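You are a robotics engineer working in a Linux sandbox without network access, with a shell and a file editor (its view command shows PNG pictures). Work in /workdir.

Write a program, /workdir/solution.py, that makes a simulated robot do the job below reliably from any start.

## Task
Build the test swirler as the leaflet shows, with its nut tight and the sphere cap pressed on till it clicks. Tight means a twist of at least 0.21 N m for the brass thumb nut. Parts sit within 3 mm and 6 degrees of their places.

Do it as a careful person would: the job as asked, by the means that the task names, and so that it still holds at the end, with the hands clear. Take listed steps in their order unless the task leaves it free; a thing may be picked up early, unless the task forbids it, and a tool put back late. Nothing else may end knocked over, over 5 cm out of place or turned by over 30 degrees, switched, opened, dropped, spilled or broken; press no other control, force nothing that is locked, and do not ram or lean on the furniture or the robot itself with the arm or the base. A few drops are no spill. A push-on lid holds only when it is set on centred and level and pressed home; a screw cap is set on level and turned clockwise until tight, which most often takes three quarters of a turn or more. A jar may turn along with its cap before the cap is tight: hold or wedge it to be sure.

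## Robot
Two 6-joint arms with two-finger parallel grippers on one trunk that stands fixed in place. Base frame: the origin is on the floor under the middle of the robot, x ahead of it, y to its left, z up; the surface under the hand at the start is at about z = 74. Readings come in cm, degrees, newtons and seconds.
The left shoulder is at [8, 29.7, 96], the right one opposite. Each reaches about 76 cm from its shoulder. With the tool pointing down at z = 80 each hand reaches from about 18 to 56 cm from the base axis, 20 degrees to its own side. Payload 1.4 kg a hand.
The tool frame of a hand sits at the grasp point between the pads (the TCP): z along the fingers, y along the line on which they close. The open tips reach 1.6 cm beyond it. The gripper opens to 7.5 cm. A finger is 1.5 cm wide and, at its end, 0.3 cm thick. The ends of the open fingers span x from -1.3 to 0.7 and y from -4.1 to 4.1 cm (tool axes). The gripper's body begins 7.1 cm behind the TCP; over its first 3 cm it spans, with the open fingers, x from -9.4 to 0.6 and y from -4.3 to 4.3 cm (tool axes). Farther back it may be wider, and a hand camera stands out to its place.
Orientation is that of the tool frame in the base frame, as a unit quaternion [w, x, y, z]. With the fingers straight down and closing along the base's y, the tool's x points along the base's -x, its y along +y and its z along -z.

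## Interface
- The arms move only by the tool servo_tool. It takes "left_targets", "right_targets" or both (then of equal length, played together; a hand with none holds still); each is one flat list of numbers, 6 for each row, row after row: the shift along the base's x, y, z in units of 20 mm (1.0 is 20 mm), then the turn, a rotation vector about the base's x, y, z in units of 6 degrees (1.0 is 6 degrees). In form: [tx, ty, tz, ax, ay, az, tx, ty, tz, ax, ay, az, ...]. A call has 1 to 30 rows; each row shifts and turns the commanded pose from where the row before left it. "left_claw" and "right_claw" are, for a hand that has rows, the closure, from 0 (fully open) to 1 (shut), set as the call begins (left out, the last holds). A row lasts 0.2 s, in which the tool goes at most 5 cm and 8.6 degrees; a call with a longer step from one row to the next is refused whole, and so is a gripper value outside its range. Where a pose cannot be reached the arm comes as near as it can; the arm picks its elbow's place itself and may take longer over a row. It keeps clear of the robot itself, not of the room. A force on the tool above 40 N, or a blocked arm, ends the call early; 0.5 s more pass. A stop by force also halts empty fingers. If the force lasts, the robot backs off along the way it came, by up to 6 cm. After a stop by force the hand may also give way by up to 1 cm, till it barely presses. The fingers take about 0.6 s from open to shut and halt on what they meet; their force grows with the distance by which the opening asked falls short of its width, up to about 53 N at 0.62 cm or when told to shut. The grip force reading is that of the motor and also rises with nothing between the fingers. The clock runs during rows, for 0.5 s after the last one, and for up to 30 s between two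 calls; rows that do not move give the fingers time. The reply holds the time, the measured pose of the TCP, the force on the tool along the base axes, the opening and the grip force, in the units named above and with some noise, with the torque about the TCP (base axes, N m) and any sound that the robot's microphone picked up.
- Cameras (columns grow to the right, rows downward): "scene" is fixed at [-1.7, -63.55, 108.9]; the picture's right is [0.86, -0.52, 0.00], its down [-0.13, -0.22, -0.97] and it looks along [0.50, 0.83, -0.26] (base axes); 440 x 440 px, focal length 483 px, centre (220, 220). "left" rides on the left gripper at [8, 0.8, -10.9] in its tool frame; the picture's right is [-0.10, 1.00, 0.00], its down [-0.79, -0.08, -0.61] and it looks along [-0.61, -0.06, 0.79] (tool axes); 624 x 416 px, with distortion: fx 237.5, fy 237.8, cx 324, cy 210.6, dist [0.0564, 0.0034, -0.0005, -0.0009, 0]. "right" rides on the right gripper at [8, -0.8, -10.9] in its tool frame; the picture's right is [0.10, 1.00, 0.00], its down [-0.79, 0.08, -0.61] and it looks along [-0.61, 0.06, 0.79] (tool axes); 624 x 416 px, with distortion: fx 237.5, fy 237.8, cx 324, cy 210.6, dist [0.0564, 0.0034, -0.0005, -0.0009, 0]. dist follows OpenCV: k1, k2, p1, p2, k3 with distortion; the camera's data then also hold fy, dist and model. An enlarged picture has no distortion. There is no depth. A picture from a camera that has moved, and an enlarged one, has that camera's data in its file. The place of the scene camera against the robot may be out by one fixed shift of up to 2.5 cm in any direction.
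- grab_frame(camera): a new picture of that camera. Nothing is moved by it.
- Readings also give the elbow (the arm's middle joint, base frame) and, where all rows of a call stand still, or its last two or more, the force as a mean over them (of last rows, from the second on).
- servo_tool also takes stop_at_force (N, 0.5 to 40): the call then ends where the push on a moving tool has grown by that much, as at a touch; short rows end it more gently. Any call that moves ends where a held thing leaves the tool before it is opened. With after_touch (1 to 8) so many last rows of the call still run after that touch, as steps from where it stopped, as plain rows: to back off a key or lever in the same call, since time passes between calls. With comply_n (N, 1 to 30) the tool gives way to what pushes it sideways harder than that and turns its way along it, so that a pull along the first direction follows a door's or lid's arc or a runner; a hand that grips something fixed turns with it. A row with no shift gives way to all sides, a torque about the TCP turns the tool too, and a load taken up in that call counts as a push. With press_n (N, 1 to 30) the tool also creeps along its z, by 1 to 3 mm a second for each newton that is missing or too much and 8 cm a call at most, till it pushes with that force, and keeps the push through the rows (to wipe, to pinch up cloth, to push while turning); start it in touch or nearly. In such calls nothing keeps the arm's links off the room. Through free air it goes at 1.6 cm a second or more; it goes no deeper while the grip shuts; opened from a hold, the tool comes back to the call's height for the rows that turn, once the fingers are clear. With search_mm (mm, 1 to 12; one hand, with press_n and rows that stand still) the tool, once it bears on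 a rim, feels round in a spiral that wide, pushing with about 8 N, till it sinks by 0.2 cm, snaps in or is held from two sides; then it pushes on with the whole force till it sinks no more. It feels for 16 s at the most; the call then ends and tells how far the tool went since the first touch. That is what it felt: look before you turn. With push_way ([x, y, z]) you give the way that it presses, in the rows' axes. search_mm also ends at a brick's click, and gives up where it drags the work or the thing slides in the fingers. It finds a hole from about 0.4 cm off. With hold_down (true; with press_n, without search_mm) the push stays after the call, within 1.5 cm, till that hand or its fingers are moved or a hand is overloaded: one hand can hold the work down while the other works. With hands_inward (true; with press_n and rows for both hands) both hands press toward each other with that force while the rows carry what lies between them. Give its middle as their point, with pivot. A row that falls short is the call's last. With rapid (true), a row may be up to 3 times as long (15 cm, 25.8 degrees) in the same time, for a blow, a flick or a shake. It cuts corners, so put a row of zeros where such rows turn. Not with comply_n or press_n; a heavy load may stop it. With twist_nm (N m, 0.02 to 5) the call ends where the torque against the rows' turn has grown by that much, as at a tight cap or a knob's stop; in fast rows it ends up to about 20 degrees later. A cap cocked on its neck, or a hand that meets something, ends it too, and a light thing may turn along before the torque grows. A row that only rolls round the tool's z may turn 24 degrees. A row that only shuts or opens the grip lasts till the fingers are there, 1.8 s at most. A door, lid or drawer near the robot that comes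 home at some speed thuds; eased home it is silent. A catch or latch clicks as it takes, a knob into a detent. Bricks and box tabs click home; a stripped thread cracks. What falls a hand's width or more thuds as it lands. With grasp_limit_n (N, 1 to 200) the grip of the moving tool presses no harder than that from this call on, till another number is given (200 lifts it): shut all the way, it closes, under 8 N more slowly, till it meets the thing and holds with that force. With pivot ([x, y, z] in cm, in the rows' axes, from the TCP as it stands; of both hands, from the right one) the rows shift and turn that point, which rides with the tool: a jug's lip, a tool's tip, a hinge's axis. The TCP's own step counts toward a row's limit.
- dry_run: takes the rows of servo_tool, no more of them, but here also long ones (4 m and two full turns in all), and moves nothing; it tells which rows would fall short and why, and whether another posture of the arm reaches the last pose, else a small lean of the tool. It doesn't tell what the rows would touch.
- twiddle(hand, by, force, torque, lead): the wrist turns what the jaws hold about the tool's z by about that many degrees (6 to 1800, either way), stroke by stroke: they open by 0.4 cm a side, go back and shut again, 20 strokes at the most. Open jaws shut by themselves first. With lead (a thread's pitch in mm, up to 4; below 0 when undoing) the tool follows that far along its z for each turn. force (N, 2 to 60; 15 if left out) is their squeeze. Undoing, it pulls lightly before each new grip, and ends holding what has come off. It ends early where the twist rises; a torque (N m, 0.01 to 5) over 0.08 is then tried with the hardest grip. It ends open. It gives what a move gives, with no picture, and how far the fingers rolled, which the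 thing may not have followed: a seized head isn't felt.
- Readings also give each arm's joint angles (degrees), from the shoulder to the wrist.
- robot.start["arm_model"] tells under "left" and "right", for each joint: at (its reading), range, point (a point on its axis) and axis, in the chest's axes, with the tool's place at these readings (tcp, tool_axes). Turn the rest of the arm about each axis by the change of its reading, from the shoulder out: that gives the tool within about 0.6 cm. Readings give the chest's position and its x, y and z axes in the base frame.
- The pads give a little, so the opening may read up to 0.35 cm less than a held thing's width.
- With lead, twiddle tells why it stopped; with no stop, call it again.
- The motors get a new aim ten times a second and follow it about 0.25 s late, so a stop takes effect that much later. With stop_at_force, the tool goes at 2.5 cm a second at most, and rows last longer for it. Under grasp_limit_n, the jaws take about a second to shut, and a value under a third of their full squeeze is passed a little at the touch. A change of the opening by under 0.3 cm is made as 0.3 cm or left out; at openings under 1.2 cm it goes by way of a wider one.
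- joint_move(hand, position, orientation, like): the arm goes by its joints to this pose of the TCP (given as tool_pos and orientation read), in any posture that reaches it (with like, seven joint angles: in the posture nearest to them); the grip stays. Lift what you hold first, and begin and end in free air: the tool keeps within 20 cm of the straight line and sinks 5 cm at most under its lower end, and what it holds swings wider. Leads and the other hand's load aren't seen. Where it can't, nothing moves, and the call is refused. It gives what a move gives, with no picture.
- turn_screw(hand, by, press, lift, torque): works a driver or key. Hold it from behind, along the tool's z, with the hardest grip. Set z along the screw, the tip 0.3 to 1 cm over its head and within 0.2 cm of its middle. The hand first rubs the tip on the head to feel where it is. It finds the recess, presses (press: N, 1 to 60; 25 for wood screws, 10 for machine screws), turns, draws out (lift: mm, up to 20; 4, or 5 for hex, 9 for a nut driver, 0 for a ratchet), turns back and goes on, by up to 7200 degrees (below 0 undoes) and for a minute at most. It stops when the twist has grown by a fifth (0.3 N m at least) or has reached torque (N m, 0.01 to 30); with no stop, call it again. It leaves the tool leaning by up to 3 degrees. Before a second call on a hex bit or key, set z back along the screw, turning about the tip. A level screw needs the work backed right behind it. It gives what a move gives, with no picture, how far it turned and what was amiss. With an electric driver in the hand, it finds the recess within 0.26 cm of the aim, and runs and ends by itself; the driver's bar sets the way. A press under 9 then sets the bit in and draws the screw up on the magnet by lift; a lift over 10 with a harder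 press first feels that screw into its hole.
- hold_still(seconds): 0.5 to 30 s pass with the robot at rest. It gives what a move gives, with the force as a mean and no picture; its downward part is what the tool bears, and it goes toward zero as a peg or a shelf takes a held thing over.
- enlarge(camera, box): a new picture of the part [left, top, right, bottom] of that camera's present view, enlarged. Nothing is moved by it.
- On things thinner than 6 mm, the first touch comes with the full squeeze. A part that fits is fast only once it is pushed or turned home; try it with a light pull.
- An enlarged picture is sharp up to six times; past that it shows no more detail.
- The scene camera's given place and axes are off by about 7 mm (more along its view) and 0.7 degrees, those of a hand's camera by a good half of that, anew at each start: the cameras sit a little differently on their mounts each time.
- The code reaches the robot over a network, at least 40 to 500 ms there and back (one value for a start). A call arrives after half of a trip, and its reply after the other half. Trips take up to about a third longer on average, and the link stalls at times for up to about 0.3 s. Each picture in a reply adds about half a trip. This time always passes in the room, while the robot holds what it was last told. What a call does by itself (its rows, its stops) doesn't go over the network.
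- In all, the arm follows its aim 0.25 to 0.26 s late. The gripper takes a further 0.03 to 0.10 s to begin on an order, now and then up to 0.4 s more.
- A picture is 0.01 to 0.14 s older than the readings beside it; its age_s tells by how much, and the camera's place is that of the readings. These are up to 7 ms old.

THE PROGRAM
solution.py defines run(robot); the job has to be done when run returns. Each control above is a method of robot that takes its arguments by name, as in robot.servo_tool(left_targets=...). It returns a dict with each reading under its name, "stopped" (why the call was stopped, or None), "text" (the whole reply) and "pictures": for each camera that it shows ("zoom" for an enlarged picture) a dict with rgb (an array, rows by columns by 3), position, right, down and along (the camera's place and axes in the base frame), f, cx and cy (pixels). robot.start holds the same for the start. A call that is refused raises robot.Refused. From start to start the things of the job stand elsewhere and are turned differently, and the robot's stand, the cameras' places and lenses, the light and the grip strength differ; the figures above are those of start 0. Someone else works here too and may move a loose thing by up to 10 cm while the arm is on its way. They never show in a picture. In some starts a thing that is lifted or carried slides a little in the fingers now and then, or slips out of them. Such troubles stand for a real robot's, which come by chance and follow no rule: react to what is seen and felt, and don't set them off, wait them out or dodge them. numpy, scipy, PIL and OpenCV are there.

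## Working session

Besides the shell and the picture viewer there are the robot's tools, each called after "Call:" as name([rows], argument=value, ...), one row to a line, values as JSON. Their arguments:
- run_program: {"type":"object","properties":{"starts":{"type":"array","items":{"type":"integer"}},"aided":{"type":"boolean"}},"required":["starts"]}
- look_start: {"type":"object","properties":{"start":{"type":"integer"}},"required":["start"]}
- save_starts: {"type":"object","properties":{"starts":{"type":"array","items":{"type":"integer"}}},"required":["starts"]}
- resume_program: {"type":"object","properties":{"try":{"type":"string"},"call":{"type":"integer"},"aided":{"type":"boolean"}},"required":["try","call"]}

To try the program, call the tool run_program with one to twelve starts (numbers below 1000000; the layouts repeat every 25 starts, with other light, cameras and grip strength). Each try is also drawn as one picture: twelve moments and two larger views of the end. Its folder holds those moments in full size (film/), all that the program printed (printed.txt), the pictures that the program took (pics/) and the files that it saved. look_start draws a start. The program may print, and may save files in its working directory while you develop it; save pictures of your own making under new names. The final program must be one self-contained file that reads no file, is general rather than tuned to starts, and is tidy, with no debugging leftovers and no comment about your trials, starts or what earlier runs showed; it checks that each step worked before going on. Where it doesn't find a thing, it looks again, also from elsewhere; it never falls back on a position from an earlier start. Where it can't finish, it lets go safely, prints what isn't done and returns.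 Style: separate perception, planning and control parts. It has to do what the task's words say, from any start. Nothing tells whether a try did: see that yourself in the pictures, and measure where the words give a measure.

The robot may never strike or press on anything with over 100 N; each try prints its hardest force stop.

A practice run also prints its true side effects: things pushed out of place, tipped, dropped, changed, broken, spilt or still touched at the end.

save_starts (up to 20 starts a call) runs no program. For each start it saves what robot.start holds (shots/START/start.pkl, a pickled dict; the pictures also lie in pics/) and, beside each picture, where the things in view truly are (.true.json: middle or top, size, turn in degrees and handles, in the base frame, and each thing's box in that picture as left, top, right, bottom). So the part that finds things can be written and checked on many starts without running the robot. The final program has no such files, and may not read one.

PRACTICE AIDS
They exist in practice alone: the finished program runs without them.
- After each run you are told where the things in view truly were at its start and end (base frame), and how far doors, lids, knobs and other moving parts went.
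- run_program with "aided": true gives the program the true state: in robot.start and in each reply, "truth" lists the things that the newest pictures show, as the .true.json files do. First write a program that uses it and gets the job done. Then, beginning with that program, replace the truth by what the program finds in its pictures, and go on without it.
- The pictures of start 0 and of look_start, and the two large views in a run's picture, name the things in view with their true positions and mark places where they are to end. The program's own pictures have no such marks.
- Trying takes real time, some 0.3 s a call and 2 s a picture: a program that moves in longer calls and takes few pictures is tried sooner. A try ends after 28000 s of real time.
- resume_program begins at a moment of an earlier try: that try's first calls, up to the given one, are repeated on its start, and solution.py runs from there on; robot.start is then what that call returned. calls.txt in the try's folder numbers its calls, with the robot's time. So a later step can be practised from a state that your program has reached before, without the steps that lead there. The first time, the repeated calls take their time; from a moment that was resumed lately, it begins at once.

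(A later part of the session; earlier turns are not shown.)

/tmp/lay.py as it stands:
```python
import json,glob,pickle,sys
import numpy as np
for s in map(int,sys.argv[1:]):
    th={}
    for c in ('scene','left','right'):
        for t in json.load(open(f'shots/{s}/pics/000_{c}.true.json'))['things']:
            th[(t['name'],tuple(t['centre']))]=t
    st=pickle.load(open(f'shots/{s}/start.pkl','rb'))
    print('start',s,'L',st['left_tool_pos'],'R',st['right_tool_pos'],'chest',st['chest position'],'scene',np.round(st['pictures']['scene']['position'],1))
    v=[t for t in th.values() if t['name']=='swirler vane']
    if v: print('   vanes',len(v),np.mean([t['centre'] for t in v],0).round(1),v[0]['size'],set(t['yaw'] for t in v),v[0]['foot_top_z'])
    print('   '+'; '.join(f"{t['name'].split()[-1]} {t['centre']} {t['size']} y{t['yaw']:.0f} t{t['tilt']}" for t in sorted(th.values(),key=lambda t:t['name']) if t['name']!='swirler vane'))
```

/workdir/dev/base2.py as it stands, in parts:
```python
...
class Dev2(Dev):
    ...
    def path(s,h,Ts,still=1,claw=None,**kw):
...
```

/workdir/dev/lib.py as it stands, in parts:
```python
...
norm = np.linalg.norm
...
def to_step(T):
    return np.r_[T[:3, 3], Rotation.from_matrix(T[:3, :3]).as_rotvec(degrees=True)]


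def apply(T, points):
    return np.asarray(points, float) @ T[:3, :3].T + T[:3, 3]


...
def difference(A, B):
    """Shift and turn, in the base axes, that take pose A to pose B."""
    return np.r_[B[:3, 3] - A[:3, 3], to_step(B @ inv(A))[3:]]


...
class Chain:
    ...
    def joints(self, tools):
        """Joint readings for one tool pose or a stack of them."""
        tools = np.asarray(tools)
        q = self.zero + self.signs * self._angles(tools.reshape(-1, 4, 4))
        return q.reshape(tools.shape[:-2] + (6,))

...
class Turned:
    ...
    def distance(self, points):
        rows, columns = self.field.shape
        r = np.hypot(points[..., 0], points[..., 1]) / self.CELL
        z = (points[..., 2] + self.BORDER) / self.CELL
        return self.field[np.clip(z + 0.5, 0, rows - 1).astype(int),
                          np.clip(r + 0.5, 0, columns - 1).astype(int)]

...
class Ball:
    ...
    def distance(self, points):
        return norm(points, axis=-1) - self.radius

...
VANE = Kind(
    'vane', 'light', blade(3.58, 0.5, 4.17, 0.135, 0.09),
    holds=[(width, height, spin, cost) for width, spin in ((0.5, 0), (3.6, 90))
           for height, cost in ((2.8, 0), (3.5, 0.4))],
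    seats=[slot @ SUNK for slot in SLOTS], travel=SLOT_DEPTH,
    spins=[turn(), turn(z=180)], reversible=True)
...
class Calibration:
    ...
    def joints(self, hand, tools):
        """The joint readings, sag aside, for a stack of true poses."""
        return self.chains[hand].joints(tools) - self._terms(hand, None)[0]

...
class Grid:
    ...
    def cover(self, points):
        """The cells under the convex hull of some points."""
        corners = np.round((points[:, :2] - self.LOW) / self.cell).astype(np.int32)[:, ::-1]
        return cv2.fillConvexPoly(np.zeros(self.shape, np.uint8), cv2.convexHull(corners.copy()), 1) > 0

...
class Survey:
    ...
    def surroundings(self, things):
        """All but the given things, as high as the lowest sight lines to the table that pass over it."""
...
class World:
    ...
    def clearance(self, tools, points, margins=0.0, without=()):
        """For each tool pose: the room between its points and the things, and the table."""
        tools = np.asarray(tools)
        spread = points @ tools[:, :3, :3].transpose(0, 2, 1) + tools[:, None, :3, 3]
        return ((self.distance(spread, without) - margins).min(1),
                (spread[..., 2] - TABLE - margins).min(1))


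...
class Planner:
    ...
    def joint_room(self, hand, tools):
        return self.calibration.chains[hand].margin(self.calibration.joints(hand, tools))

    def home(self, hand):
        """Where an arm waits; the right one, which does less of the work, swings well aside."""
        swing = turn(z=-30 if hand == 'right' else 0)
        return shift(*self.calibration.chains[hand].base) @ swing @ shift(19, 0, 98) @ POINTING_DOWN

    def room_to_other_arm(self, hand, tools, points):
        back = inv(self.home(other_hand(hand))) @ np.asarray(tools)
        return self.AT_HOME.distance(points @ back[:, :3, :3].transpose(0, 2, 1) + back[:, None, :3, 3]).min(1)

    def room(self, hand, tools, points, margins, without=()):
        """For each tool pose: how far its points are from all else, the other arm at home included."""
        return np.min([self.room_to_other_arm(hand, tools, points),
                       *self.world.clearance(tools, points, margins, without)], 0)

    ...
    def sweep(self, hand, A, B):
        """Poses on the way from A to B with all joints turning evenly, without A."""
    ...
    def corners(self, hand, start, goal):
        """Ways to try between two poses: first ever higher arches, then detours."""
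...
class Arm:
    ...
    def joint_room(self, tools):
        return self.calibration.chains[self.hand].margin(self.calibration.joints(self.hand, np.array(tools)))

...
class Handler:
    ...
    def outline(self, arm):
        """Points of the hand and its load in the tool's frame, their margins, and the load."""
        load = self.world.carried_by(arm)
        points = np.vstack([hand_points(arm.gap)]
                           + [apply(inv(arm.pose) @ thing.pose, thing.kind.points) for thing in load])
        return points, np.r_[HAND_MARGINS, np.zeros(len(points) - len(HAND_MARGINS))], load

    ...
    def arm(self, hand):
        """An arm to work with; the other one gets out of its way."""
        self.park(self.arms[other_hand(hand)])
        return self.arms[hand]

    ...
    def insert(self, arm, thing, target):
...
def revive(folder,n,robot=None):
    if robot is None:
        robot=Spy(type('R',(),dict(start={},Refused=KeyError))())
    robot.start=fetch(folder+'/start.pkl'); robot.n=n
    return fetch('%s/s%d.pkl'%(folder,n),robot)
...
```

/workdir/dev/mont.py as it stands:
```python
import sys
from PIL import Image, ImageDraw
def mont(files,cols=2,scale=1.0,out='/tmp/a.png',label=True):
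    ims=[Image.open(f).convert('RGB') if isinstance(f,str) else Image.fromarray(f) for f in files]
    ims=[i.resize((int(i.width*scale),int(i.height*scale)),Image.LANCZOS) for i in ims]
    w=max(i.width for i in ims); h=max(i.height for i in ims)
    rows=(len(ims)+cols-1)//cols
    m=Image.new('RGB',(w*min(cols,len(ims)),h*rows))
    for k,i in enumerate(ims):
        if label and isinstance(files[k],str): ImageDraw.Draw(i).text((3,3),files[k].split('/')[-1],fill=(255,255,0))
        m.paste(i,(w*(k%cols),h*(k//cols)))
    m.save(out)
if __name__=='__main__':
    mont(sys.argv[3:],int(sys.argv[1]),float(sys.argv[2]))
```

```bash
cd /workdir; grep -n "held vane" runs/024_start6/notes.txt | head -30 | cut -c1-120; ls runs/024_start6/fits | grep vane | head -30
```

```text
127:220   fit held vane 0.65 404 [0.22 -0.03 -0.16 -0.13 0.04 -0.79]
130:223   fit held vane 0.62 387 [-0.12 -0.03 0.13 -0.31 2.04 0.44]
135:234   fit held vane 0.61 434 [0.13 0.01 -0.14 0.22 -2.36 0.30]
147:252   fit held vane 0.53 413 [0.43 0.00 -0.64 0.12 -1.29 -0.32]
150:256   fit held vane 0.68 358 [-0.25 -0.02 0.55 -0.19 1.27 -0.42]
162:275   fit held vane 0.54 406 [0.27 0.01 -0.61 0.10 -1.25 -0.24]
165:278   fit held vane 0.52 366 [0.10 0.02 0.18 -0.62 3.77 -0.05]
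170:289   fit held vane 0.56 356 [-0.08 -0.01 0.07 0.10 -0.73 -0.09]
175:298   fit held vane 0.59 367 [-0.01 -0.01 0.02 0.05 -0.01 0.07]
180:305   fit held vane 0.54 365 [0.02 0.01 -0.00 -0.10 0.35 -0.04]
185:312   fit held vane 0.54 366 [-0.04 -0.01 0.02 0.18 -0.52 -0.03]
190:321   fit held vane 0.57 365 [0.02 0.00 -0.01 -0.16 0.22 -0.03]
196:328   fit held vane 0.51 365 [-0.01 0.00 0.00 -0.02 -0.11 -0.00]
199:331   fit held vane 0.60 365 [-0.16 -0.03 0.15 0.40 -1.43 0.06]
211:349   fit held vane 0.66 402 [0.10 -0.03 -0.20 -0.18 0.15 -0.67]
214:352   fit held vane 0.60 384 [-0.03 -0.00 0.03 0.05 -0.04 -0.06]
226:370   fit held vane 0.56 569 [-0.09 -0.04 0.15 -0.92 0.09 -0.17]
229:373   fit held vane 0.50 569 [0.00 0.00 -0.01 -0.04 -0.01 0.07]
241:392   fit held vane 0.63 402 [0.01 -0.05 -0.12 -0.10 -0.20 -0.06]
244:395   fit held vane 0.57 400 [0.00 0.00 -0.01 0.05 0.01 -0.02]
256:410   fit held vane 0.63 396 [0.09 -0.02 -0.11 -0.07 -0.18 -0.59]
259:413   fit held vane 0.62 390 [-0.02 0.00 0.02 0.14 0.00 -0.18]
271:431   fit held vane 0.60 403 [0.23 0.00 -0.60 0.13 -1.34 -0.47]
274:434   fit held vane 0.53 370 [0.03 0.00 -0.06 0.10 -0.12 0.01]
279:445   fit held vane 0.49 369 [0.03 0.01 -0.06 0.12 -0.15 -0.13]
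284:455   fit held vane 0.51 368 [0.02 0.00 -0.03 -0.00 -0.08 -0.00]
289:464   fit held vane 0.53 364 [-0.02 -0.00 0.04 -0.05 0.14 0.01]
294:473   fit held vane 0.49 362 [-0.02 0.00 0.05 -0.00 0.16 -0.07]
299:480   fit held vane 0.52 365 [0.02 0.00 -0.05 -0.02 -0.19 -0.01]
305:486   fit held vane 0.54 366 [0.00 0.00 -0.01 -0.01 -0.10 -0.02]
0220_vane.jpg
0223_vane.jpg
0234_vane.jpg
0242_vane.jpg
0252_vane.jpg
0256_vane.jpg
0265_vane.jpg
0275_vane.jpg
0278_vane.jpg
0289_vane.jpg
0298_vane.jpg
0305_vane.jpg
0312_vane.jpg
0321_vane.jpg
0328_vane.jpg
0331_vane.jpg
0340_vane.jpg
0349_vane.jpg
0352_vane.jpg
0360_vane.jpg
0370_vane.jpg
0373_vane.jpg
0383_vane.jpg
0392_vane.jpg
0395_vane.jpg
0401_vane.jpg
0410_vane.jpg
0413_vane.jpg
0421_vane.jpg
0431_vane.jpg
```

```bash
cd /workdir; f=runs/024_start6/fits; python3 dev/mont.py 3 0.8 $f/0275_vane.jpg $f/0278_vane.jpg $f/0331_vane.jpg $f/0349_vane.jpg runs/024_start4/fits/$(ls runs/024_start4/fits | awk -F_ '$1>476 && $1<484' | grep vane | head -1) runs/024_start5/fits/0279_vane.jpg; awk '$1>=275 && $1<=278' runs/024_start6/notes.txt | cut -c1-200
```

```text
275   options [0.56 0.03 -0.11 0.05] [0.56 0.04 -0.13 0.02] [0.54 -0.05 -0.06 2.07] [0.51 0.14 -0.22 -2.02] [0.65 0.27 -0.61 -1.25]
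275   fit held vane 0.54 406 [0.27 0.01 -0.61 0.10 -1.25 -0.24]
277   fit back plate 0.64 1625 [0.05 0.05 0.16 -0.34 0.11 0.20]
278   options [0.49 0.02 -0.04 -0.11] [0.53 0.10 0.18 3.77] [0.35 -0.30 0.64 1.67] [0.43 0.27 0.04 5.13] [0.39 0.30 0.29 8.29]
278   fit held vane 0.52 366 [0.10 0.02 0.18 -0.62 3.77 -0.05]
```

View /tmp/a.png

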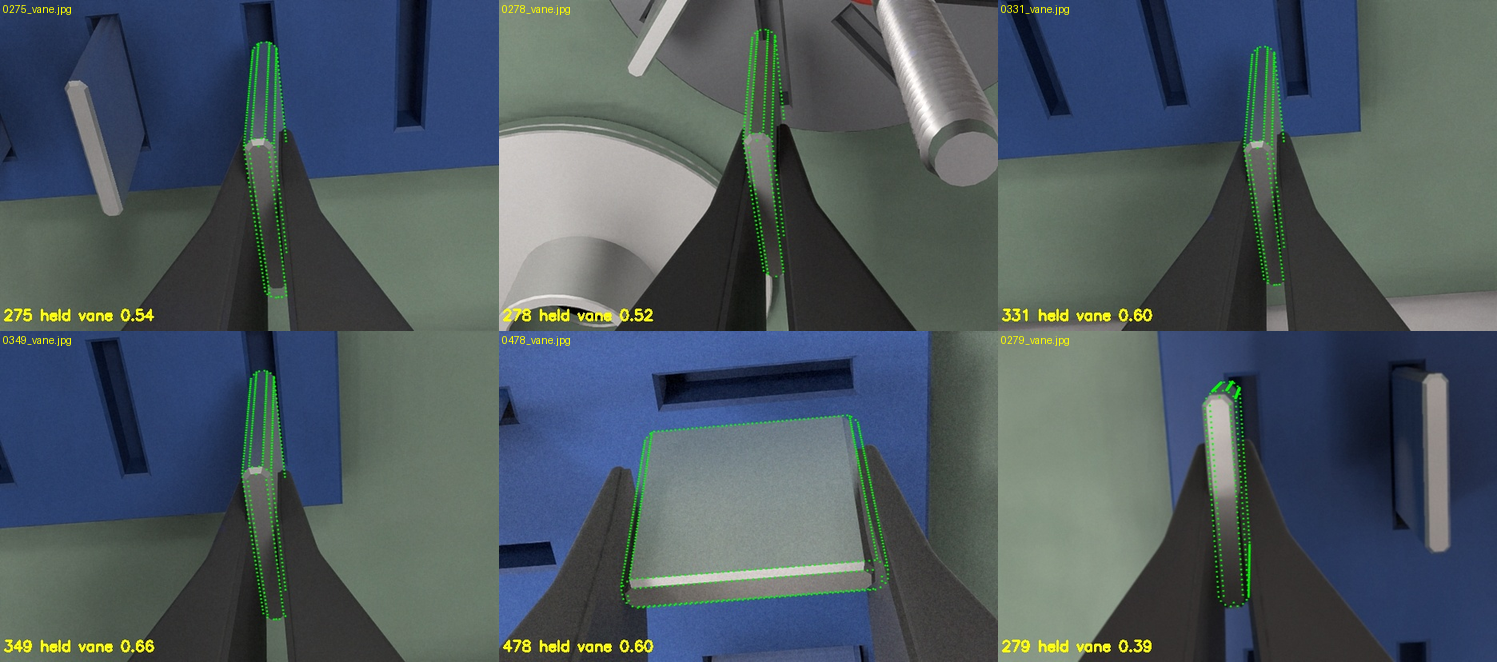

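```bash
cd /workdir; awk '$1>=771 && $1<=812' runs/024_start10/notes.txt | cut -c1-170 | grep -v options; awk '$1>=1208' runs/024_start10/notes.txt | cut -c1-170 | grep -v options; ls runs/024_start10/fits | awk -F_ '$1>=771 && $1<=800'; ls runs/024_start7/fits | awk -F_ '$1>=97 && $1<=115'
```

```text
771   fit back plate 0.73 642 [0.04 0.00 -0.00 0.05 0.23 -0.00]
771   fit nut 0.77 145 [0.00 0.03 0.15 0.25 -0.36 -0.00]
771 seated [0.00 0.03 0.15 0.25 -0.36 -0.00] 2328 [0.12 0.12 0.15 0.22 0.24 0.28 0.30 0.34]
771 ## clock 1619.50 cpu 163.70 sphere cap put on
771 == sphere cap [35.00 4.00 74.97] left cost 2.06 w 2.00 lean 0.40 87.00 to back plate
774   fit sphere cap 0.81 349 [-0.08 -0.14 0.06 0.00 0.17 -0.93]
778 shut sphere cap 1.81 2.00 [0.08 -0.01 0.06] [0.02 0.03 -0.07 0.28 0.17 -0.09]
779 lifted [-0.24 0.19 2.94 0.43 0.70 -0.24] [0.1, -0.2, -1.0]
780   fit held sphere cap 0.74 438 [0.01 -0.04 -0.05 -0.02 0.06 0.34]
782   fit back plate 0.87 378 [0.28 -0.49 -0.05 0.14 0.02 -0.00]
783   fit held sphere cap 0.77 394 [-0.00 0.00 0.01 0.00 -0.04 -0.02]
787 mouth [-0.01 0.04 0.21 -0.07 -0.33 -0.18]
788 in [0.32 -0.05 1.14 -0.07 -2.53 -0.70] [-1.1, -0.1, 3.3]
791   fit back plate 0.75 350 [-0.07 -0.14 -0.01 -0.02 0.10 0.00]
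792   fit held sphere cap 0.77 394 [0.00 -0.00 -0.00 -0.00 0.07 0.01]
798 mouth [-0.07 -0.06 -0.36 0.01 0.51 0.06]
799 in [0.15 -0.11 1.09 0.10 -2.25 -0.80] [-0.8, 0.0, 2.7]
802   fit back plate 0.85 409 [-0.02 0.14 -0.07 0.45 0.25 0.00]
803   fit held sphere cap 0.78 393 [0.00 0.00 0.00 0.00 0.12 -0.00]
809 mouth [0.03 0.01 0.32 -0.11 -0.25 0.15]
810 in [0.19 -0.14 1.27 -0.15 -3.03 -1.05] [-0.4, 0.3, 3.5]
1208 ## clock 2537.80 cpu 357.65 sphere cap put on
1208 == sphere cap [36.00 0.00 74.97] left cost 1.86 w 2.00 lean 0.40 87.00 to back plate
1211   fit sphere cap 0.81 346 [0.06 -0.16 0.14 -0.40 -0.23 -0.28]
1215 shut sphere cap 1.81 2.00 [0.02 0.03 0.09] [-0.03 0.03 -0.03 0.03 -0.05 -0.06]
1216 lifted [-0.14 0.18 2.86 0.52 0.50 -0.00] [0.4, -0.7, -1.0]
1217   fit held sphere cap 0.75 436 [0.00 -0.04 -0.05 0.03 -0.08 -0.55]
1219   fit back plate 0.72 384 [0.23 -0.58 -0.11 -0.27 -0.07 -0.01]
1220   fit held sphere cap 0.80 395 [-0.01 0.00 0.02 0.01 -0.03 -0.09]
1226 mouth [0.08 -0.04 -0.08 0.08 -0.16 0.26]
1227 in [0.16 -0.08 0.63 0.13 -1.49 0.06] [-0.6, -0.9, 1.0]
1234 pressed 24  [0.9, -1.7, 13.2]
1238   fit back plate 0.72 399 [-0.22 0.75 -0.04 0.23 0.06 0.00]
1239   fit held sphere cap 0.79 394 [0.00 0.00 -0.00 0.01 0.07 -0.12]
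1245 mouth [-0.06 0.04 -0.14 -0.05 0.03 0.25]
1246 in [0.12 0.01 1.11 0.02 -2.21 -0.44] [-0.9, -0.8, 3.4]
1249   fit back plate 0.67 420 [-0.09 0.39 -0.03 0.21 -0.07 -0.00]
1250   fit held sphere cap 0.79 394 [-0.00 -0.00 0.00 -0.00 0.02 0.01]
1252 mouth [0.02 0.01 0.13 0.00 -0.25 0.17]
1253 in [0.01 -0.02 0.50 0.10 -1.32 -0.72] [-1.9, 0.9, 1.7]
1256 HEARD snap
1256 pressed 12 snap [-0.7, 0.9, 8.1]
1260   fit back plate 0.74 811 [-0.08 0.11 -0.07 0.52 0.10 0.00]
1260   fit sphere cap 0.79 207 [0.01 0.03 0.02 -0.11 -0.71 0.00]
1260 seated [0.01 0.03 0.02 -0.11 -0.71 0.00]
1261 ## end 2650.40 cpu 377.38
0771_nut.jpg
0771_plate.jpg
0774_cap.jpg
0780_cap.jpg
0782_plate.jpg
0783_cap.jpg
0791_plate.jpg
0792_cap.jpg
0097_cap.jpg
0101_plate.jpg
0109_plate.jpg
0110_plate.jpg
0113_plate.jpg
0114_plate.jpg
```

```bash
cd /workdir; f=runs/024_start10/fits; g=runs/024_start7/fits; python3 dev/mont.py 3 0.8 $f/0782_plate.jpg $f/0783_cap.jpg $f/0802_plate.jpg $g/0101_plate.jpg $g/0109_plate.jpg $g/0110_plate.jpg; awk '$1>=97 && $1<=114' runs/024_start7/notes.txt | cut -c1-200
```

```text
97   fit sphere cap 0.83 238 [-0.34 0.24 -0.12 0.00 0.03 -5.89]
97 ## clock 198.70 cpu 35.27 hub put on
97 == back plate [48.02 4.53 80.78] left cost 0.91 w 0.80 lean 15.00 15.00 to [41.00 7.00 74.00 0.00 0.00 0.00]
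101   fit back plate 0.71 981 [-0.07 -0.03 -0.04 -0.04 0.02 0.06]
105 shut back plate 0.73 0.80 [0.08 -0.04 0.05] [0.06 -0.00 -0.03 0.25 -0.03 -0.17]
107 lifted [-0.76 0.51 0.74 1.05 1.98 0.09] [-0.5, 1.1, -16.0]
109   options [0.38 0.11 0.63 0.34] [0.39 0.22 0.70 -0.29] [0.40 0.32 0.73 -0.87] [0.36 -0.03 0.60 1.05] [0.39 0.38 0.75 -1.22]
109   fit held back plate 0.40 1293 [0.32 -0.06 0.73 -0.23 -0.87 -0.37]
110   options [0.38 0.11 0.62 0.33] [0.38 0.11 0.63 0.32] [0.37 0.40 0.74 -1.32] [0.38 0.09 0.62 0.42] [0.37 0.40 0.74 -1.34]
110   fit held back plate 0.38 1297 [0.11 -0.07 0.62 -0.20 0.33 -0.72]
110 !! TROUBLE the back plate is not in the fingers
111 ## clock 232.30 cpu 38.93 hub put on
113   options [0.40 0.08 0.63 0.48] [0.39 0.40 0.73 -1.30] [0.41 0.09 0.64 0.42] [0.38 0.52 0.73 -1.89] [0.40 0.07 0.64 0.52]
113   fit held back plate 0.41 1297 [0.09 -0.08 0.64 -0.24 0.42 -0.72]
114   options [0.40 0.11 0.64 0.36] [0.38 0.51 0.74 -1.82] [0.38 -0.07 0.64 1.25] [0.39 0.39 0.74 -1.25] [0.41 0.21 0.68 -0.25]
114   fit held back plate 0.41 1296 [0.21 -0.07 0.68 -0.35 -0.25 -1.07]
114 !! TROUBLE the back plate is not in the fingers
```

View /tmp/a.png

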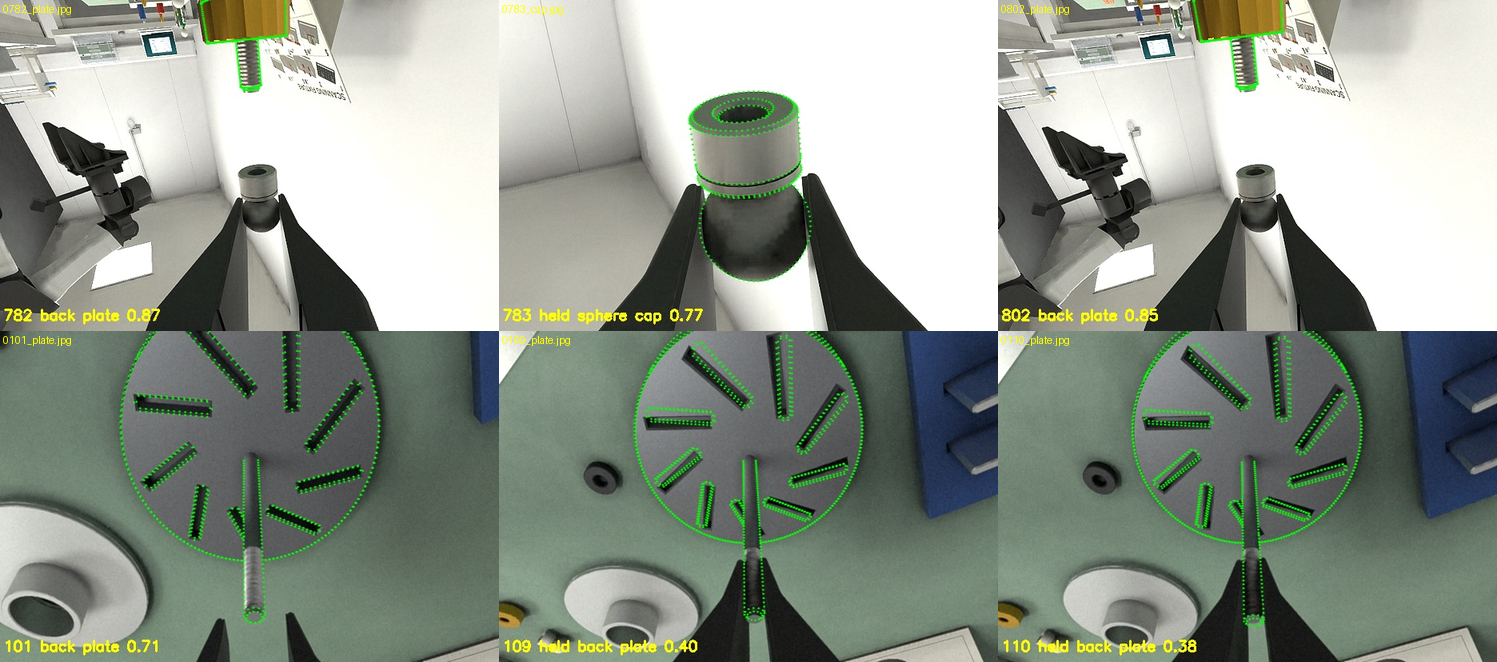

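```bash
cd /workdir; cat > /tmp/t0.py <<'E'
import sys; sys.path.insert(0,'/workdir/dev')
from lib import *
job=revive('runs/024_start0',489); h=job.handler; P=h.planner; arm=h.arms['right']
print('pose',to_step(arm.pose),'q',P.calibration.joints('right',arm.pose),'room',P.joint_room('right',arm.pose))
goal=P.home('right'); pts,m,_=h.outline(arm)
print('ends',P.room('right',[arm.pose,goal],pts,m), P.room_to_other_arm('right',[arm.pose,goal],pts), job.world.clearance([arm.pose,goal],pts,m))
for c in list(P.corners('right',arm.pose,goal))[:8]:
    if any(T is None for T in c): print('none'); continue
    tools=[T for A,B in zip(c,c[1:]) if norm(difference(A,B))>1e-3 for T in P.sweep('right',A,B)]
    print(P.room('right',tools,pts,m).round(1), P.room_to_other_arm('right',tools,pts).min())
w=apply(goal,pts); d=job.world.surroundings.distance(w); print(w[d.argmin()],d.min())
import cv2
S=job.world.surroundings; cv2.imwrite('/tmp/h0.png',cv2.resize(cv2.applyColorMap((S.heights*7).astype(np.uint8),cv2.COLORMAP_JET)[::-1,::-1],None,fx=2,fy=2,interpolation=0))
ims=[]
for s,n in ((0,489),(1,1038),(6,1031),(33,401),(4,801),(5,267)):
    j=revive('runs/024_start%d'%s,n); S=j.world.surroundings
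    im=cv2.applyColorMap((S.heights*7).astype(np.uint8),cv2.COLORMAP_JET)
    for t in j.world.things:
        if not t.missing: im[S.GRID.cover(apply(t.pose,t.kind.points))]=(255,255,255) if t.kind is not VANE else (0,0,0)
    ims.append(cv2.resize(im[::-1,::-1],None,fx=2,fy=2,interpolation=0)[...,::-1].copy())
from mont import mont; mont(ims,3)
E
python3 /tmp/t0.py
```

```text
pose [  30.88   -9.34   78.78   20.23 -153.61    5.56] q [33.68 54.87 77.69 72.81 81.92 15.74] room 15.18641724892123
ends [2.3 2.3] [22.57 53.12] (array([2.3, 2.3]), array([ 3.05, 22.38]))
none
none
none
none
none
none
none
none
[ 31.82 -40.4  102.98] 16.455826
```

View /tmp/a.png

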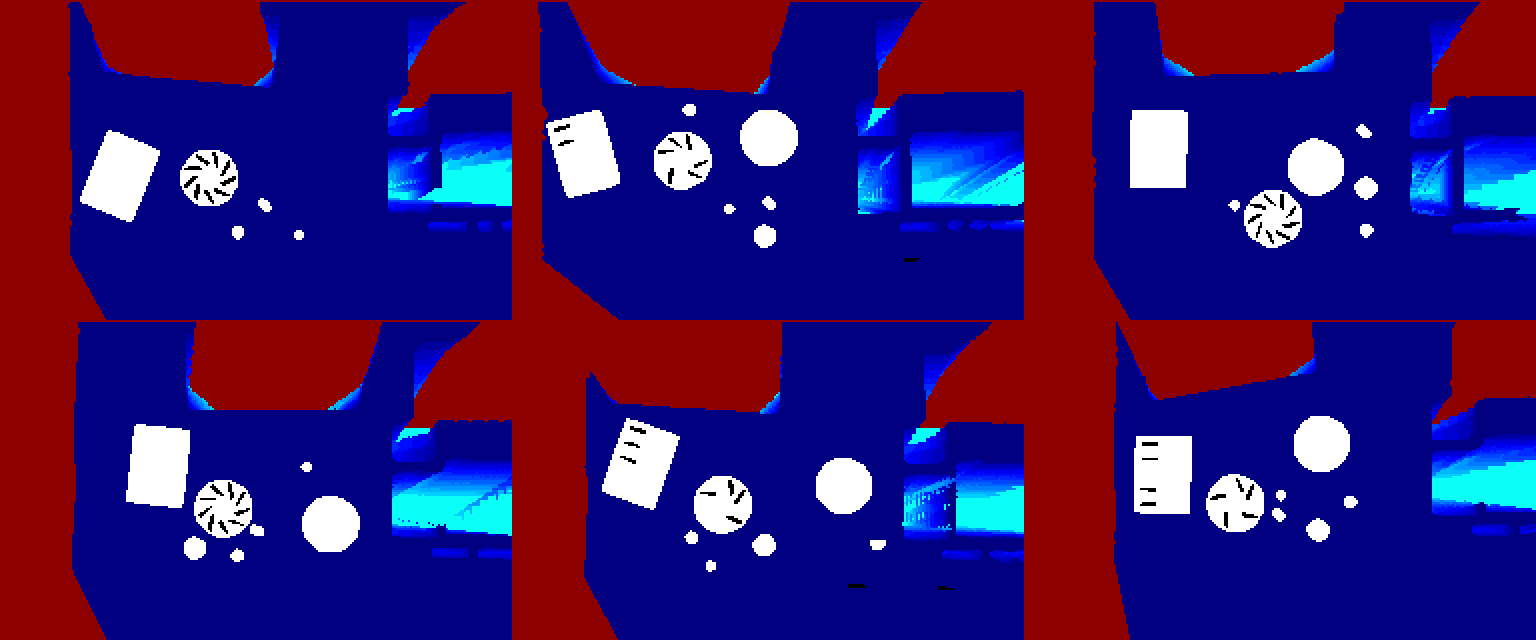

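```bash
cd /workdir; python3 /tmp/lay.py 0 1 2 3 4 5 6 7 8 9 10 11 | cut -c1-260; awk '$1>=500 && $1<=530' runs/024_start6/notes.txt | cut -c1-150 | grep -v options; awk '$1>=1031 && $1<=1053' runs/024_start6/notes.txt | cut -c1-150| grep -v options
```

```text
start 0 L [29.69, 25.86, 96.0] R [27.18, -2.3, 95.89] chest [-0.01, 0.01, 95.97] scene [ -1.7 -63.6 108.9]
   vanes 9 [44.6 36.1 76.5] [3.6, 0.5, 4.2] {-112.0} [74.4, 78.6]
   nut [31.2, 6.3, 74.7] [3.0, 3.0, 1.5] y-164 t0; collar [49.4, -26.6, 74.4] [2.2, 2.2, 0.8] y89 t0; plug [34.0, -13.4, 75.1] [5.2, 5.2, 2.3] y98 t0; cap [37.8, -0.4, 75.0] [2.0, 2.0, 3.2] y42 t87; plate [44.6, 13.3, 80.8] [14.0, 14.0, 13.6] y-177 t0; hub [61
start 1 L [30.34, 44.63, 95.88] R [31.6, -34.87, 95.34] chest [-0.01, 0.01, 96.0] scene [ -4.9 -44.1 155.1]
   vanes 9 [51.5 47.1 76.5] [3.6, 0.5, 4.2] {-75.0} [74.4, 78.6]
   nut [62.5, 20.5, 74.7] [3.0, 3.0, 1.5] y170 t0; collar [37.6, 11.0, 74.4] [2.2, 2.2, 0.8] y160 t0; plug [31.0, 2.3, 75.1] [5.2, 5.2, 2.3] y79 t0; cap [38.8, 1.0, 75.0] [2.0, 2.0, 3.2] y38 t87; plate [49.8, 22.4, 80.8] [14.0, 14.0, 13.6] y-99 t0; hub [31.1, 
start 2 L [33.56, 39.65, 95.99] R [27.23, -2.08, 95.92] chest [-0.01, 0.01, 96.03] scene [ 15.4  -5.4 170.6]
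   vanes 9 [38.5 35.8 76.5] [3.6, 0.5, 4.2] {-108.0} [74.4, 78.6]
   nut [31.1, -7.2, 74.7] [3.0, 3.0, 1.5] y-8 t0; collar [28.5, 1.7, 74.4] [2.2, 2.2, 0.8] y149 t0; plug [30.2, 11.0, 75.1] [5.2, 5.2, 2.3] y114 t0; cap [39.7, -17.3, 75.0] [2.0, 2.0, 3.2] y171 t87; plate [45.4, 12.8, 80.8] [14.0, 14.0, 13.6] y-75 t0; hub [60.
start 3 L [28.7, 27.08, 95.99] R [27.12, -2.54, 95.96] chest [0.0, -0.01, 96.01] scene [   6.1 -124.4  166.5]
   vanes 9 [48.2 35.1 76.5] [3.6, 0.5, 4.2] {-117.0} [74.4, 78.6]
   nut [35.9, -20.7, 74.7] [3.0, 3.0, 1.5] y-1 t0; collar [62.1, -2.6, 74.4] [2.2, 2.2, 0.8] y129 t0; plug [34.4, 10.8, 75.1] [5.2, 5.2, 2.3] y79 t0; cap [35.6, -5.0, 75.0] [2.0, 2.0, 3.2] y-29 t87; plate [56.0, 13.5, 80.8] [14.0, 14.0, 13.6] y110 t0; hub [32.
start 4 L [31.84, 28.07, 96.01] R [27.25, -2.88, 95.93] chest [-0.02, -0.0, 95.99] scene [ 20.  -58.6 142.8]
   vanes 9 [53.2 35.1 76.5] [3.6, 0.5, 4.2] {-108.0} [74.4, 78.6]
   nut [35.8, 21.4, 74.7] [3.0, 3.0, 1.5] y154 t0; collar [28.7, 16.5, 74.4] [2.2, 2.2, 0.8] y-171 t0; plug [33.8, 3.6, 75.1] [5.2, 5.2, 2.3] y-165 t0; cap [35.2, -25.0, 75.0] [2.0, 2.0, 3.2] y97 t87; plate [51.2, 10.0, 80.8] [14.0, 14.0, 13.6] y-155 t0; hub [
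start 5 L [31.72, 23.41, 95.99] R [27.22, -0.97, 95.95] chest [-0.0, -0.01, 96.01] scene [ 43.7 -55.6 139.9]
   vanes 9 [50.5 31.6 76.5] [3.6, 0.5, 4.2] {-91.0} [74.4, 78.6]
   nut [44.7, -15.8, 74.7] [3.0, 3.0, 1.5] y92 t0; collar [46.0, 2.0, 74.4] [2.2, 2.2, 0.8] y-101 t0; plug [37.8, -7.8, 75.1] [5.2, 5.2, 2.3] y139 t0; cap [41.5, 2.5, 75.0] [2.0, 2.0, 3.2] y-123 t87; plate [58.6, 9.3, 80.8] [14.0, 14.0, 13.6] y-174 t0; hub [39
start 6 L [27.7, 18.71, 101.19] R [27.18, -2.84, 98.36] chest [0.02, -0.03, 95.99] scene [ 33.2 -53.1 145.3]
   vanes 9 [51.6 32.2 76.5] [3.6, 0.5, 4.2] {-91.0} [74.4, 78.6]
   nut [32.6, -20.0, 74.7] [3.0, 3.0, 1.5] y100 t0; collar [38.2, 12.9, 74.4] [2.2, 2.2, 0.8] y92 t0; plug [43.1, -19.7, 75.1] [5.2, 5.2, 2.3] y-134 t0; cap [57.0, -19.6, 75.0] [2.0, 2.0, 3.2] y47 t87; plate [53.9, 12.3, 80.8] [14.0, 14.0, 13.6] y152 t0; hub [
start 7 L [32.79, 21.78, 95.93] R [26.57, -6.34, 95.97] chest [0.0, 0.01, 96.0] scene [ 29.5 -52.5 149.1]
   vanes 9 [44.4 24.5 76.5] [3.6, 0.5, 4.2] {-97.0} [74.4, 78.6]
   nut [40.5, -24.0, 74.7] [3.0, 3.0, 1.5] y31 t0; collar [36.8, -2.3, 74.4] [2.2, 2.2, 0.8] y139 t0; plug [70.3, 23.8, 75.1] [5.2, 5.2, 2.3] y-174 t0; cap [46.4, -25.2, 75.0] [2.0, 2.0, 3.2] y-175 t87; plate [48.4, 5.0, 80.8] [14.0, 14.0, 13.6] y-78 t0; hub [
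start 8 L [31.02, 24.23, 95.94] R [27.13, -2.42, 96.01] chest [-0.01, -0.01, 95.99] scene [  9.3 -91.2 150.6]
   vanes 9 [52.1 27.5 76.5] [3.6, 0.5, 4.2] {-95.0} [74.4, 78.6]
   nut [31.1, 7.1, 74.7] [3.0, 3.0, 1.5] y-154 t0; collar [53.3, -9.5, 74.4] [2.2, 2.2, 0.8] y34 t0; plug [32.6, 17.8, 75.1] [5.2, 5.2, 2.3] y135 t0; cap [37.2, 2.4, 75.0] [2.0, 2.0, 3.2] y76 t87; plate [49.9, 7.2, 80.8] [14.0, 14.0, 13.6] y87 t0; hub [37.9, 3
start 9 L [30.24, 25.25, 95.98] R [27.06, -3.89, 99.99] chest [0.01, -0.01, 96.01] scene [ 14.3 -81.2 169.5]
   vanes 9 [54.9 28.4 76.5] [3.6, 0.5, 4.2] {-104.0} [74.4, 78.6]
   nut [47.8, -11.1, 74.7] [3.0, 3.0, 1.5] y-103 t0; collar [41.4, -8.0, 74.4] [2.2, 2.2, 0.8] y-151 t0; plug [37.9, 8.6, 75.1] [5.2, 5.2, 2.3] y-127 t0; cap [39.4, -20.1, 75.0] [2.0, 2.0, 3.2] y-55 t87; plate [62.5, 8.6, 80.8] [14.0, 14.0, 13.6] y-2 t0; hub [
start 10 L [27.49, 28.47, 95.96] R [27.2, -1.17, 95.89] chest [-0.01, 0.0, 96.01] scene [ 25.5   5.2 176. ]
   vanes 9 [53.7 31.3 76.5] [3.6, 0.5, 4.2] {-88.0} [74.4, 78.6]
   nut [41.3, 5.1, 74.7] [3.0, 3.0, 1.5] y64 t0; collar [34.5, -3.5, 74.4] [2.2, 2.2, 0.8] y68 t0; plug [34.5, 13.5, 75.1] [5.2, 5.2, 2.3] y5 t0; cap [45.8, 12.0, 75.0] [2.0, 2.0, 3.2] y100 t87; plate [60.7, 12.6, 80.8] [14.0, 14.0, 13.6] y-9 t0; hub [38.7, 26
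start 11 L [28.67, 27.19, 98.52] R [27.06, 2.84, 95.8] chest [0.0, 0.01, 95.99] scene [ 32.6  35.4 169. ]
   vanes 9 [46.4 31.8 76.5] [3.6, 0.5, 4.2] {-89.0} [74.4, 78.6]
   nut [30.8, 19.6, 74.7] [3.0, 3.0, 1.5] y-147 t0; collar [28.9, -3.1, 74.4] [2.2, 2.2, 0.8] y71 t0; plug [31.0, 3.0, 75.1] [5.2, 5.2, 2.3] y-15 t0; cap [41.4, 14.8, 75.0] [2.0, 2.0, 3.2] y-175 t87; plate [53.2, 13.6, 80.8] [14.0, 14.0, 13.6] y-100 t0; hub [3
500   fit held vane 0.56 366 [0.03 0.00 -0.05 0.04 -0.10 0.06]
504 mouth [0.03 -0.00 0.32 0.15 -0.21 -0.15]
505 STOP stopped in row 11 (left hand): the force on the tool changed by as much as was asked; the commanded pose now lies on the row's line, as far a
505 in [0.03 0.09 2.26 -0.74 -0.44 -0.06] [0.7, -0.2, 0.2]
508   fit rack 0.65 1057 [0.02 -0.05 -0.02 0.42 0.45 -0.04]
509   fit held vane 0.59 361 [0.01 0.00 -0.03 -0.04 -0.03 0.02]
515 mouth [0.10 0.08 0.34 0.34 -0.26 -0.12]
516 STOP stopped in row 10 (left hand): the force on the tool changed by as much as was asked; the commanded pose now lies on the row's line, as far a
516 in [0.08 0.08 2.21 0.09 -0.34 -0.04] [1.1, 1.0, 0.8]
519   fit rack 0.65 1055 [0.00 0.01 0.00 0.34 0.47 -0.02]
520   fit held vane 0.58 360 [-0.00 0.00 0.00 -0.00 -0.02 -0.01]
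522 mouth [0.05 -0.01 0.33 0.19 -0.03 -0.10]
523 in [0.08 -0.02 1.97 -0.14 -0.35 -0.09] [-1.5, 0.8, 11.7]
526   fit rack 0.63 1097 [-0.03 -0.09 -0.03 0.37 0.56 -0.08]
527   fit held vane 0.59 359 [0.01 0.00 -0.01 -0.00 -0.04 -0.03]
1031   fit back plate 0.62 1487 [-0.03 -0.07 0.16 -0.19 0.16 -0.24]
1031   fit vane 0.65 200 [0.03 0.02 0.17 0.30 0.31 0.43]
1031 seated [0.03 0.02 0.17 0.30 0.31 0.43]
1031 ## clock 1806.80 cpu 168.39 shroud put on
1031 == shroud [47.91 -7.22 76.00] left cost 1.37 w 5.20 lean 25.00 25.00 to back plate
1034   fit shroud 0.77 1018 [0.09 0.13 0.22 -0.55 -0.04 -0.00]
1038 shut shroud 5.12 5.20 [0.08 0.03 0.27] [0.03 0.01 0.21 -0.19 -0.20 -0.21]
1039 lifted [-0.82 0.64 1.43 1.93 2.25 -0.09] [0.2, -0.3, -4.0]
1040   fit held shroud 0.81 1054 [-0.04 -0.05 0.02 -0.05 -0.13 0.02]
1042   fit back plate 0.75 153 [0.17 -0.16 0.12 -0.05 0.00 0.36]
1043   fit held shroud 0.76 1054 [-0.00 -0.00 -0.00 0.00 -0.04 -0.00]
1048 mouth [0.02 -0.02 0.01 -0.08 0.08 -0.11]
1049 in [0.05 -0.07 0.29 -0.34 -0.17 0.01] [0.5, -1.4, -1.9]
1050 home [0.01 -0.07 0.09 -0.41 -0.27 0.12] [0.0, -0.3, -0.6]
1053   fit back plate 0.62 159 [0.09 -0.10 -0.13 -0.20 0.10 -0.09]
1053   fit shroud 0.74 647 [-0.08 -0.01 0.32 -0.29 -0.03 -0.00]
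1053 seated [-0.08 -0.01 0.32 -0.29 -0.03 -0.00]
1053 ## clock 1850.70 cpu 174.51 neck plug put on
1053 == neck plug [42.81 -19.83 75.15] right cost 1.04 w 2.20 lean 0.00 0.00 to back plate
```

```bash
cd /workdir; f=runs/024_start6/fits; ls $f | awk -F_ '$1>=1040 && $1<=1150' | tr '\n' ' '; awk '$1>=1053 && $1<=1085' runs/024_start6/notes.txt | cut -c1-150| grep -v options; python3 dev/mont.py 3 0.8 $f/1042_plate.jpg $f/1053_plate.jpg $f/1053_shroud.jpg $(ls $f/*plate* | awk -F'[/_]' '$5>1055' | sed -n '1p;8p') runs/024_start6/film/11*.png
```

```text
1040_shroud.jpg 1042_plate.jpg 1043_shroud.jpg 1053_plate.jpg 1053_shroud.jpg 1057_plug.jpg 1063_plug.jpg 1065_plate.jpg 1066_plug.jpg 1074_plate.jpg 1075_plug.jpg 1084_plate.jpg 1085_plug.jpg 1096_plate.jpg 1097_plug.jpg 1104_plate.jpg 1105_plug.jpg 1114_plate.jpg 1115_plug.jpg 1124_plug.jpg 1132_plug.jpg 1138_plug.jpg 1140_plate.jpg 1141_plug.jpg 1149_plate.jpg 1150_plug.jpg 1053   fit back plate 0.62 159 [0.09 -0.10 -0.13 -0.20 0.10 -0.09]
1053   fit shroud 0.74 647 [-0.08 -0.01 0.32 -0.29 -0.03 -0.00]
1053 seated [-0.08 -0.01 0.32 -0.29 -0.03 -0.00]
1053 ## clock 1850.70 cpu 174.51 neck plug put on
1053 == neck plug [42.81 -19.83 75.15] right cost 1.04 w 2.20 lean 0.00 0.00 to back plate
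1057   fit neck plug 0.68 644 [-0.13 0.22 -0.21 -0.15 0.32 0.00]
1061 shut neck plug 2.05 2.20 [-0.04 0.03 0.07] [0.03 -0.02 0.04 -0.01 -0.12 0.10]
1062 lifted [-0.24 -0.08 2.88 -0.32 0.65 0.11] [0.2, -0.7, -0.8]
1063   fit held neck plug 0.71 793 [0.01 0.08 -0.00 0.16 0.25 0.00]
1065   fit back plate 0.59 1184 [-0.31 0.18 0.06 -0.06 0.48 -0.01]
1066   fit held neck plug 0.71 792 [0.00 0.00 -0.00 0.01 -0.04 -0.00]
1069 mouth [-0.05 0.02 -0.16 -0.02 -0.03 -0.05]
1070 in [-0.00 0.14 0.53 0.45 -0.37 -0.05] [0.9, 0.8, 0.1]
1071 home [0.02 0.10 0.58 0.66 -0.46 -0.04] [-1.2, 0.2, 1.0]
1074   fit back plate 0.57 1138 [0.02 0.01 0.06 0.06 0.43 -0.41]
1075   fit held neck plug 0.69 792 [0.00 0.00 -0.00 0.01 0.02 0.00]
1079 mouth [-0.02 -0.02 0.17 0.03 -0.15 -0.00]
1080 in [0.03 0.04 0.37 0.56 -0.65 -0.04] [-0.3, -1.1, -0.1]
1081 home [0.01 0.10 0.55 0.91 -0.43 0.11] [1.3, 1.0, 2.0]
1084   fit back plate 0.59 1153 [-0.01 0.08 0.08 0.14 0.41 -0.77]
1085   fit held neck plug 0.69 794 [-0.00 -0.00 0.00 -0.09 0.01 0.00]
```

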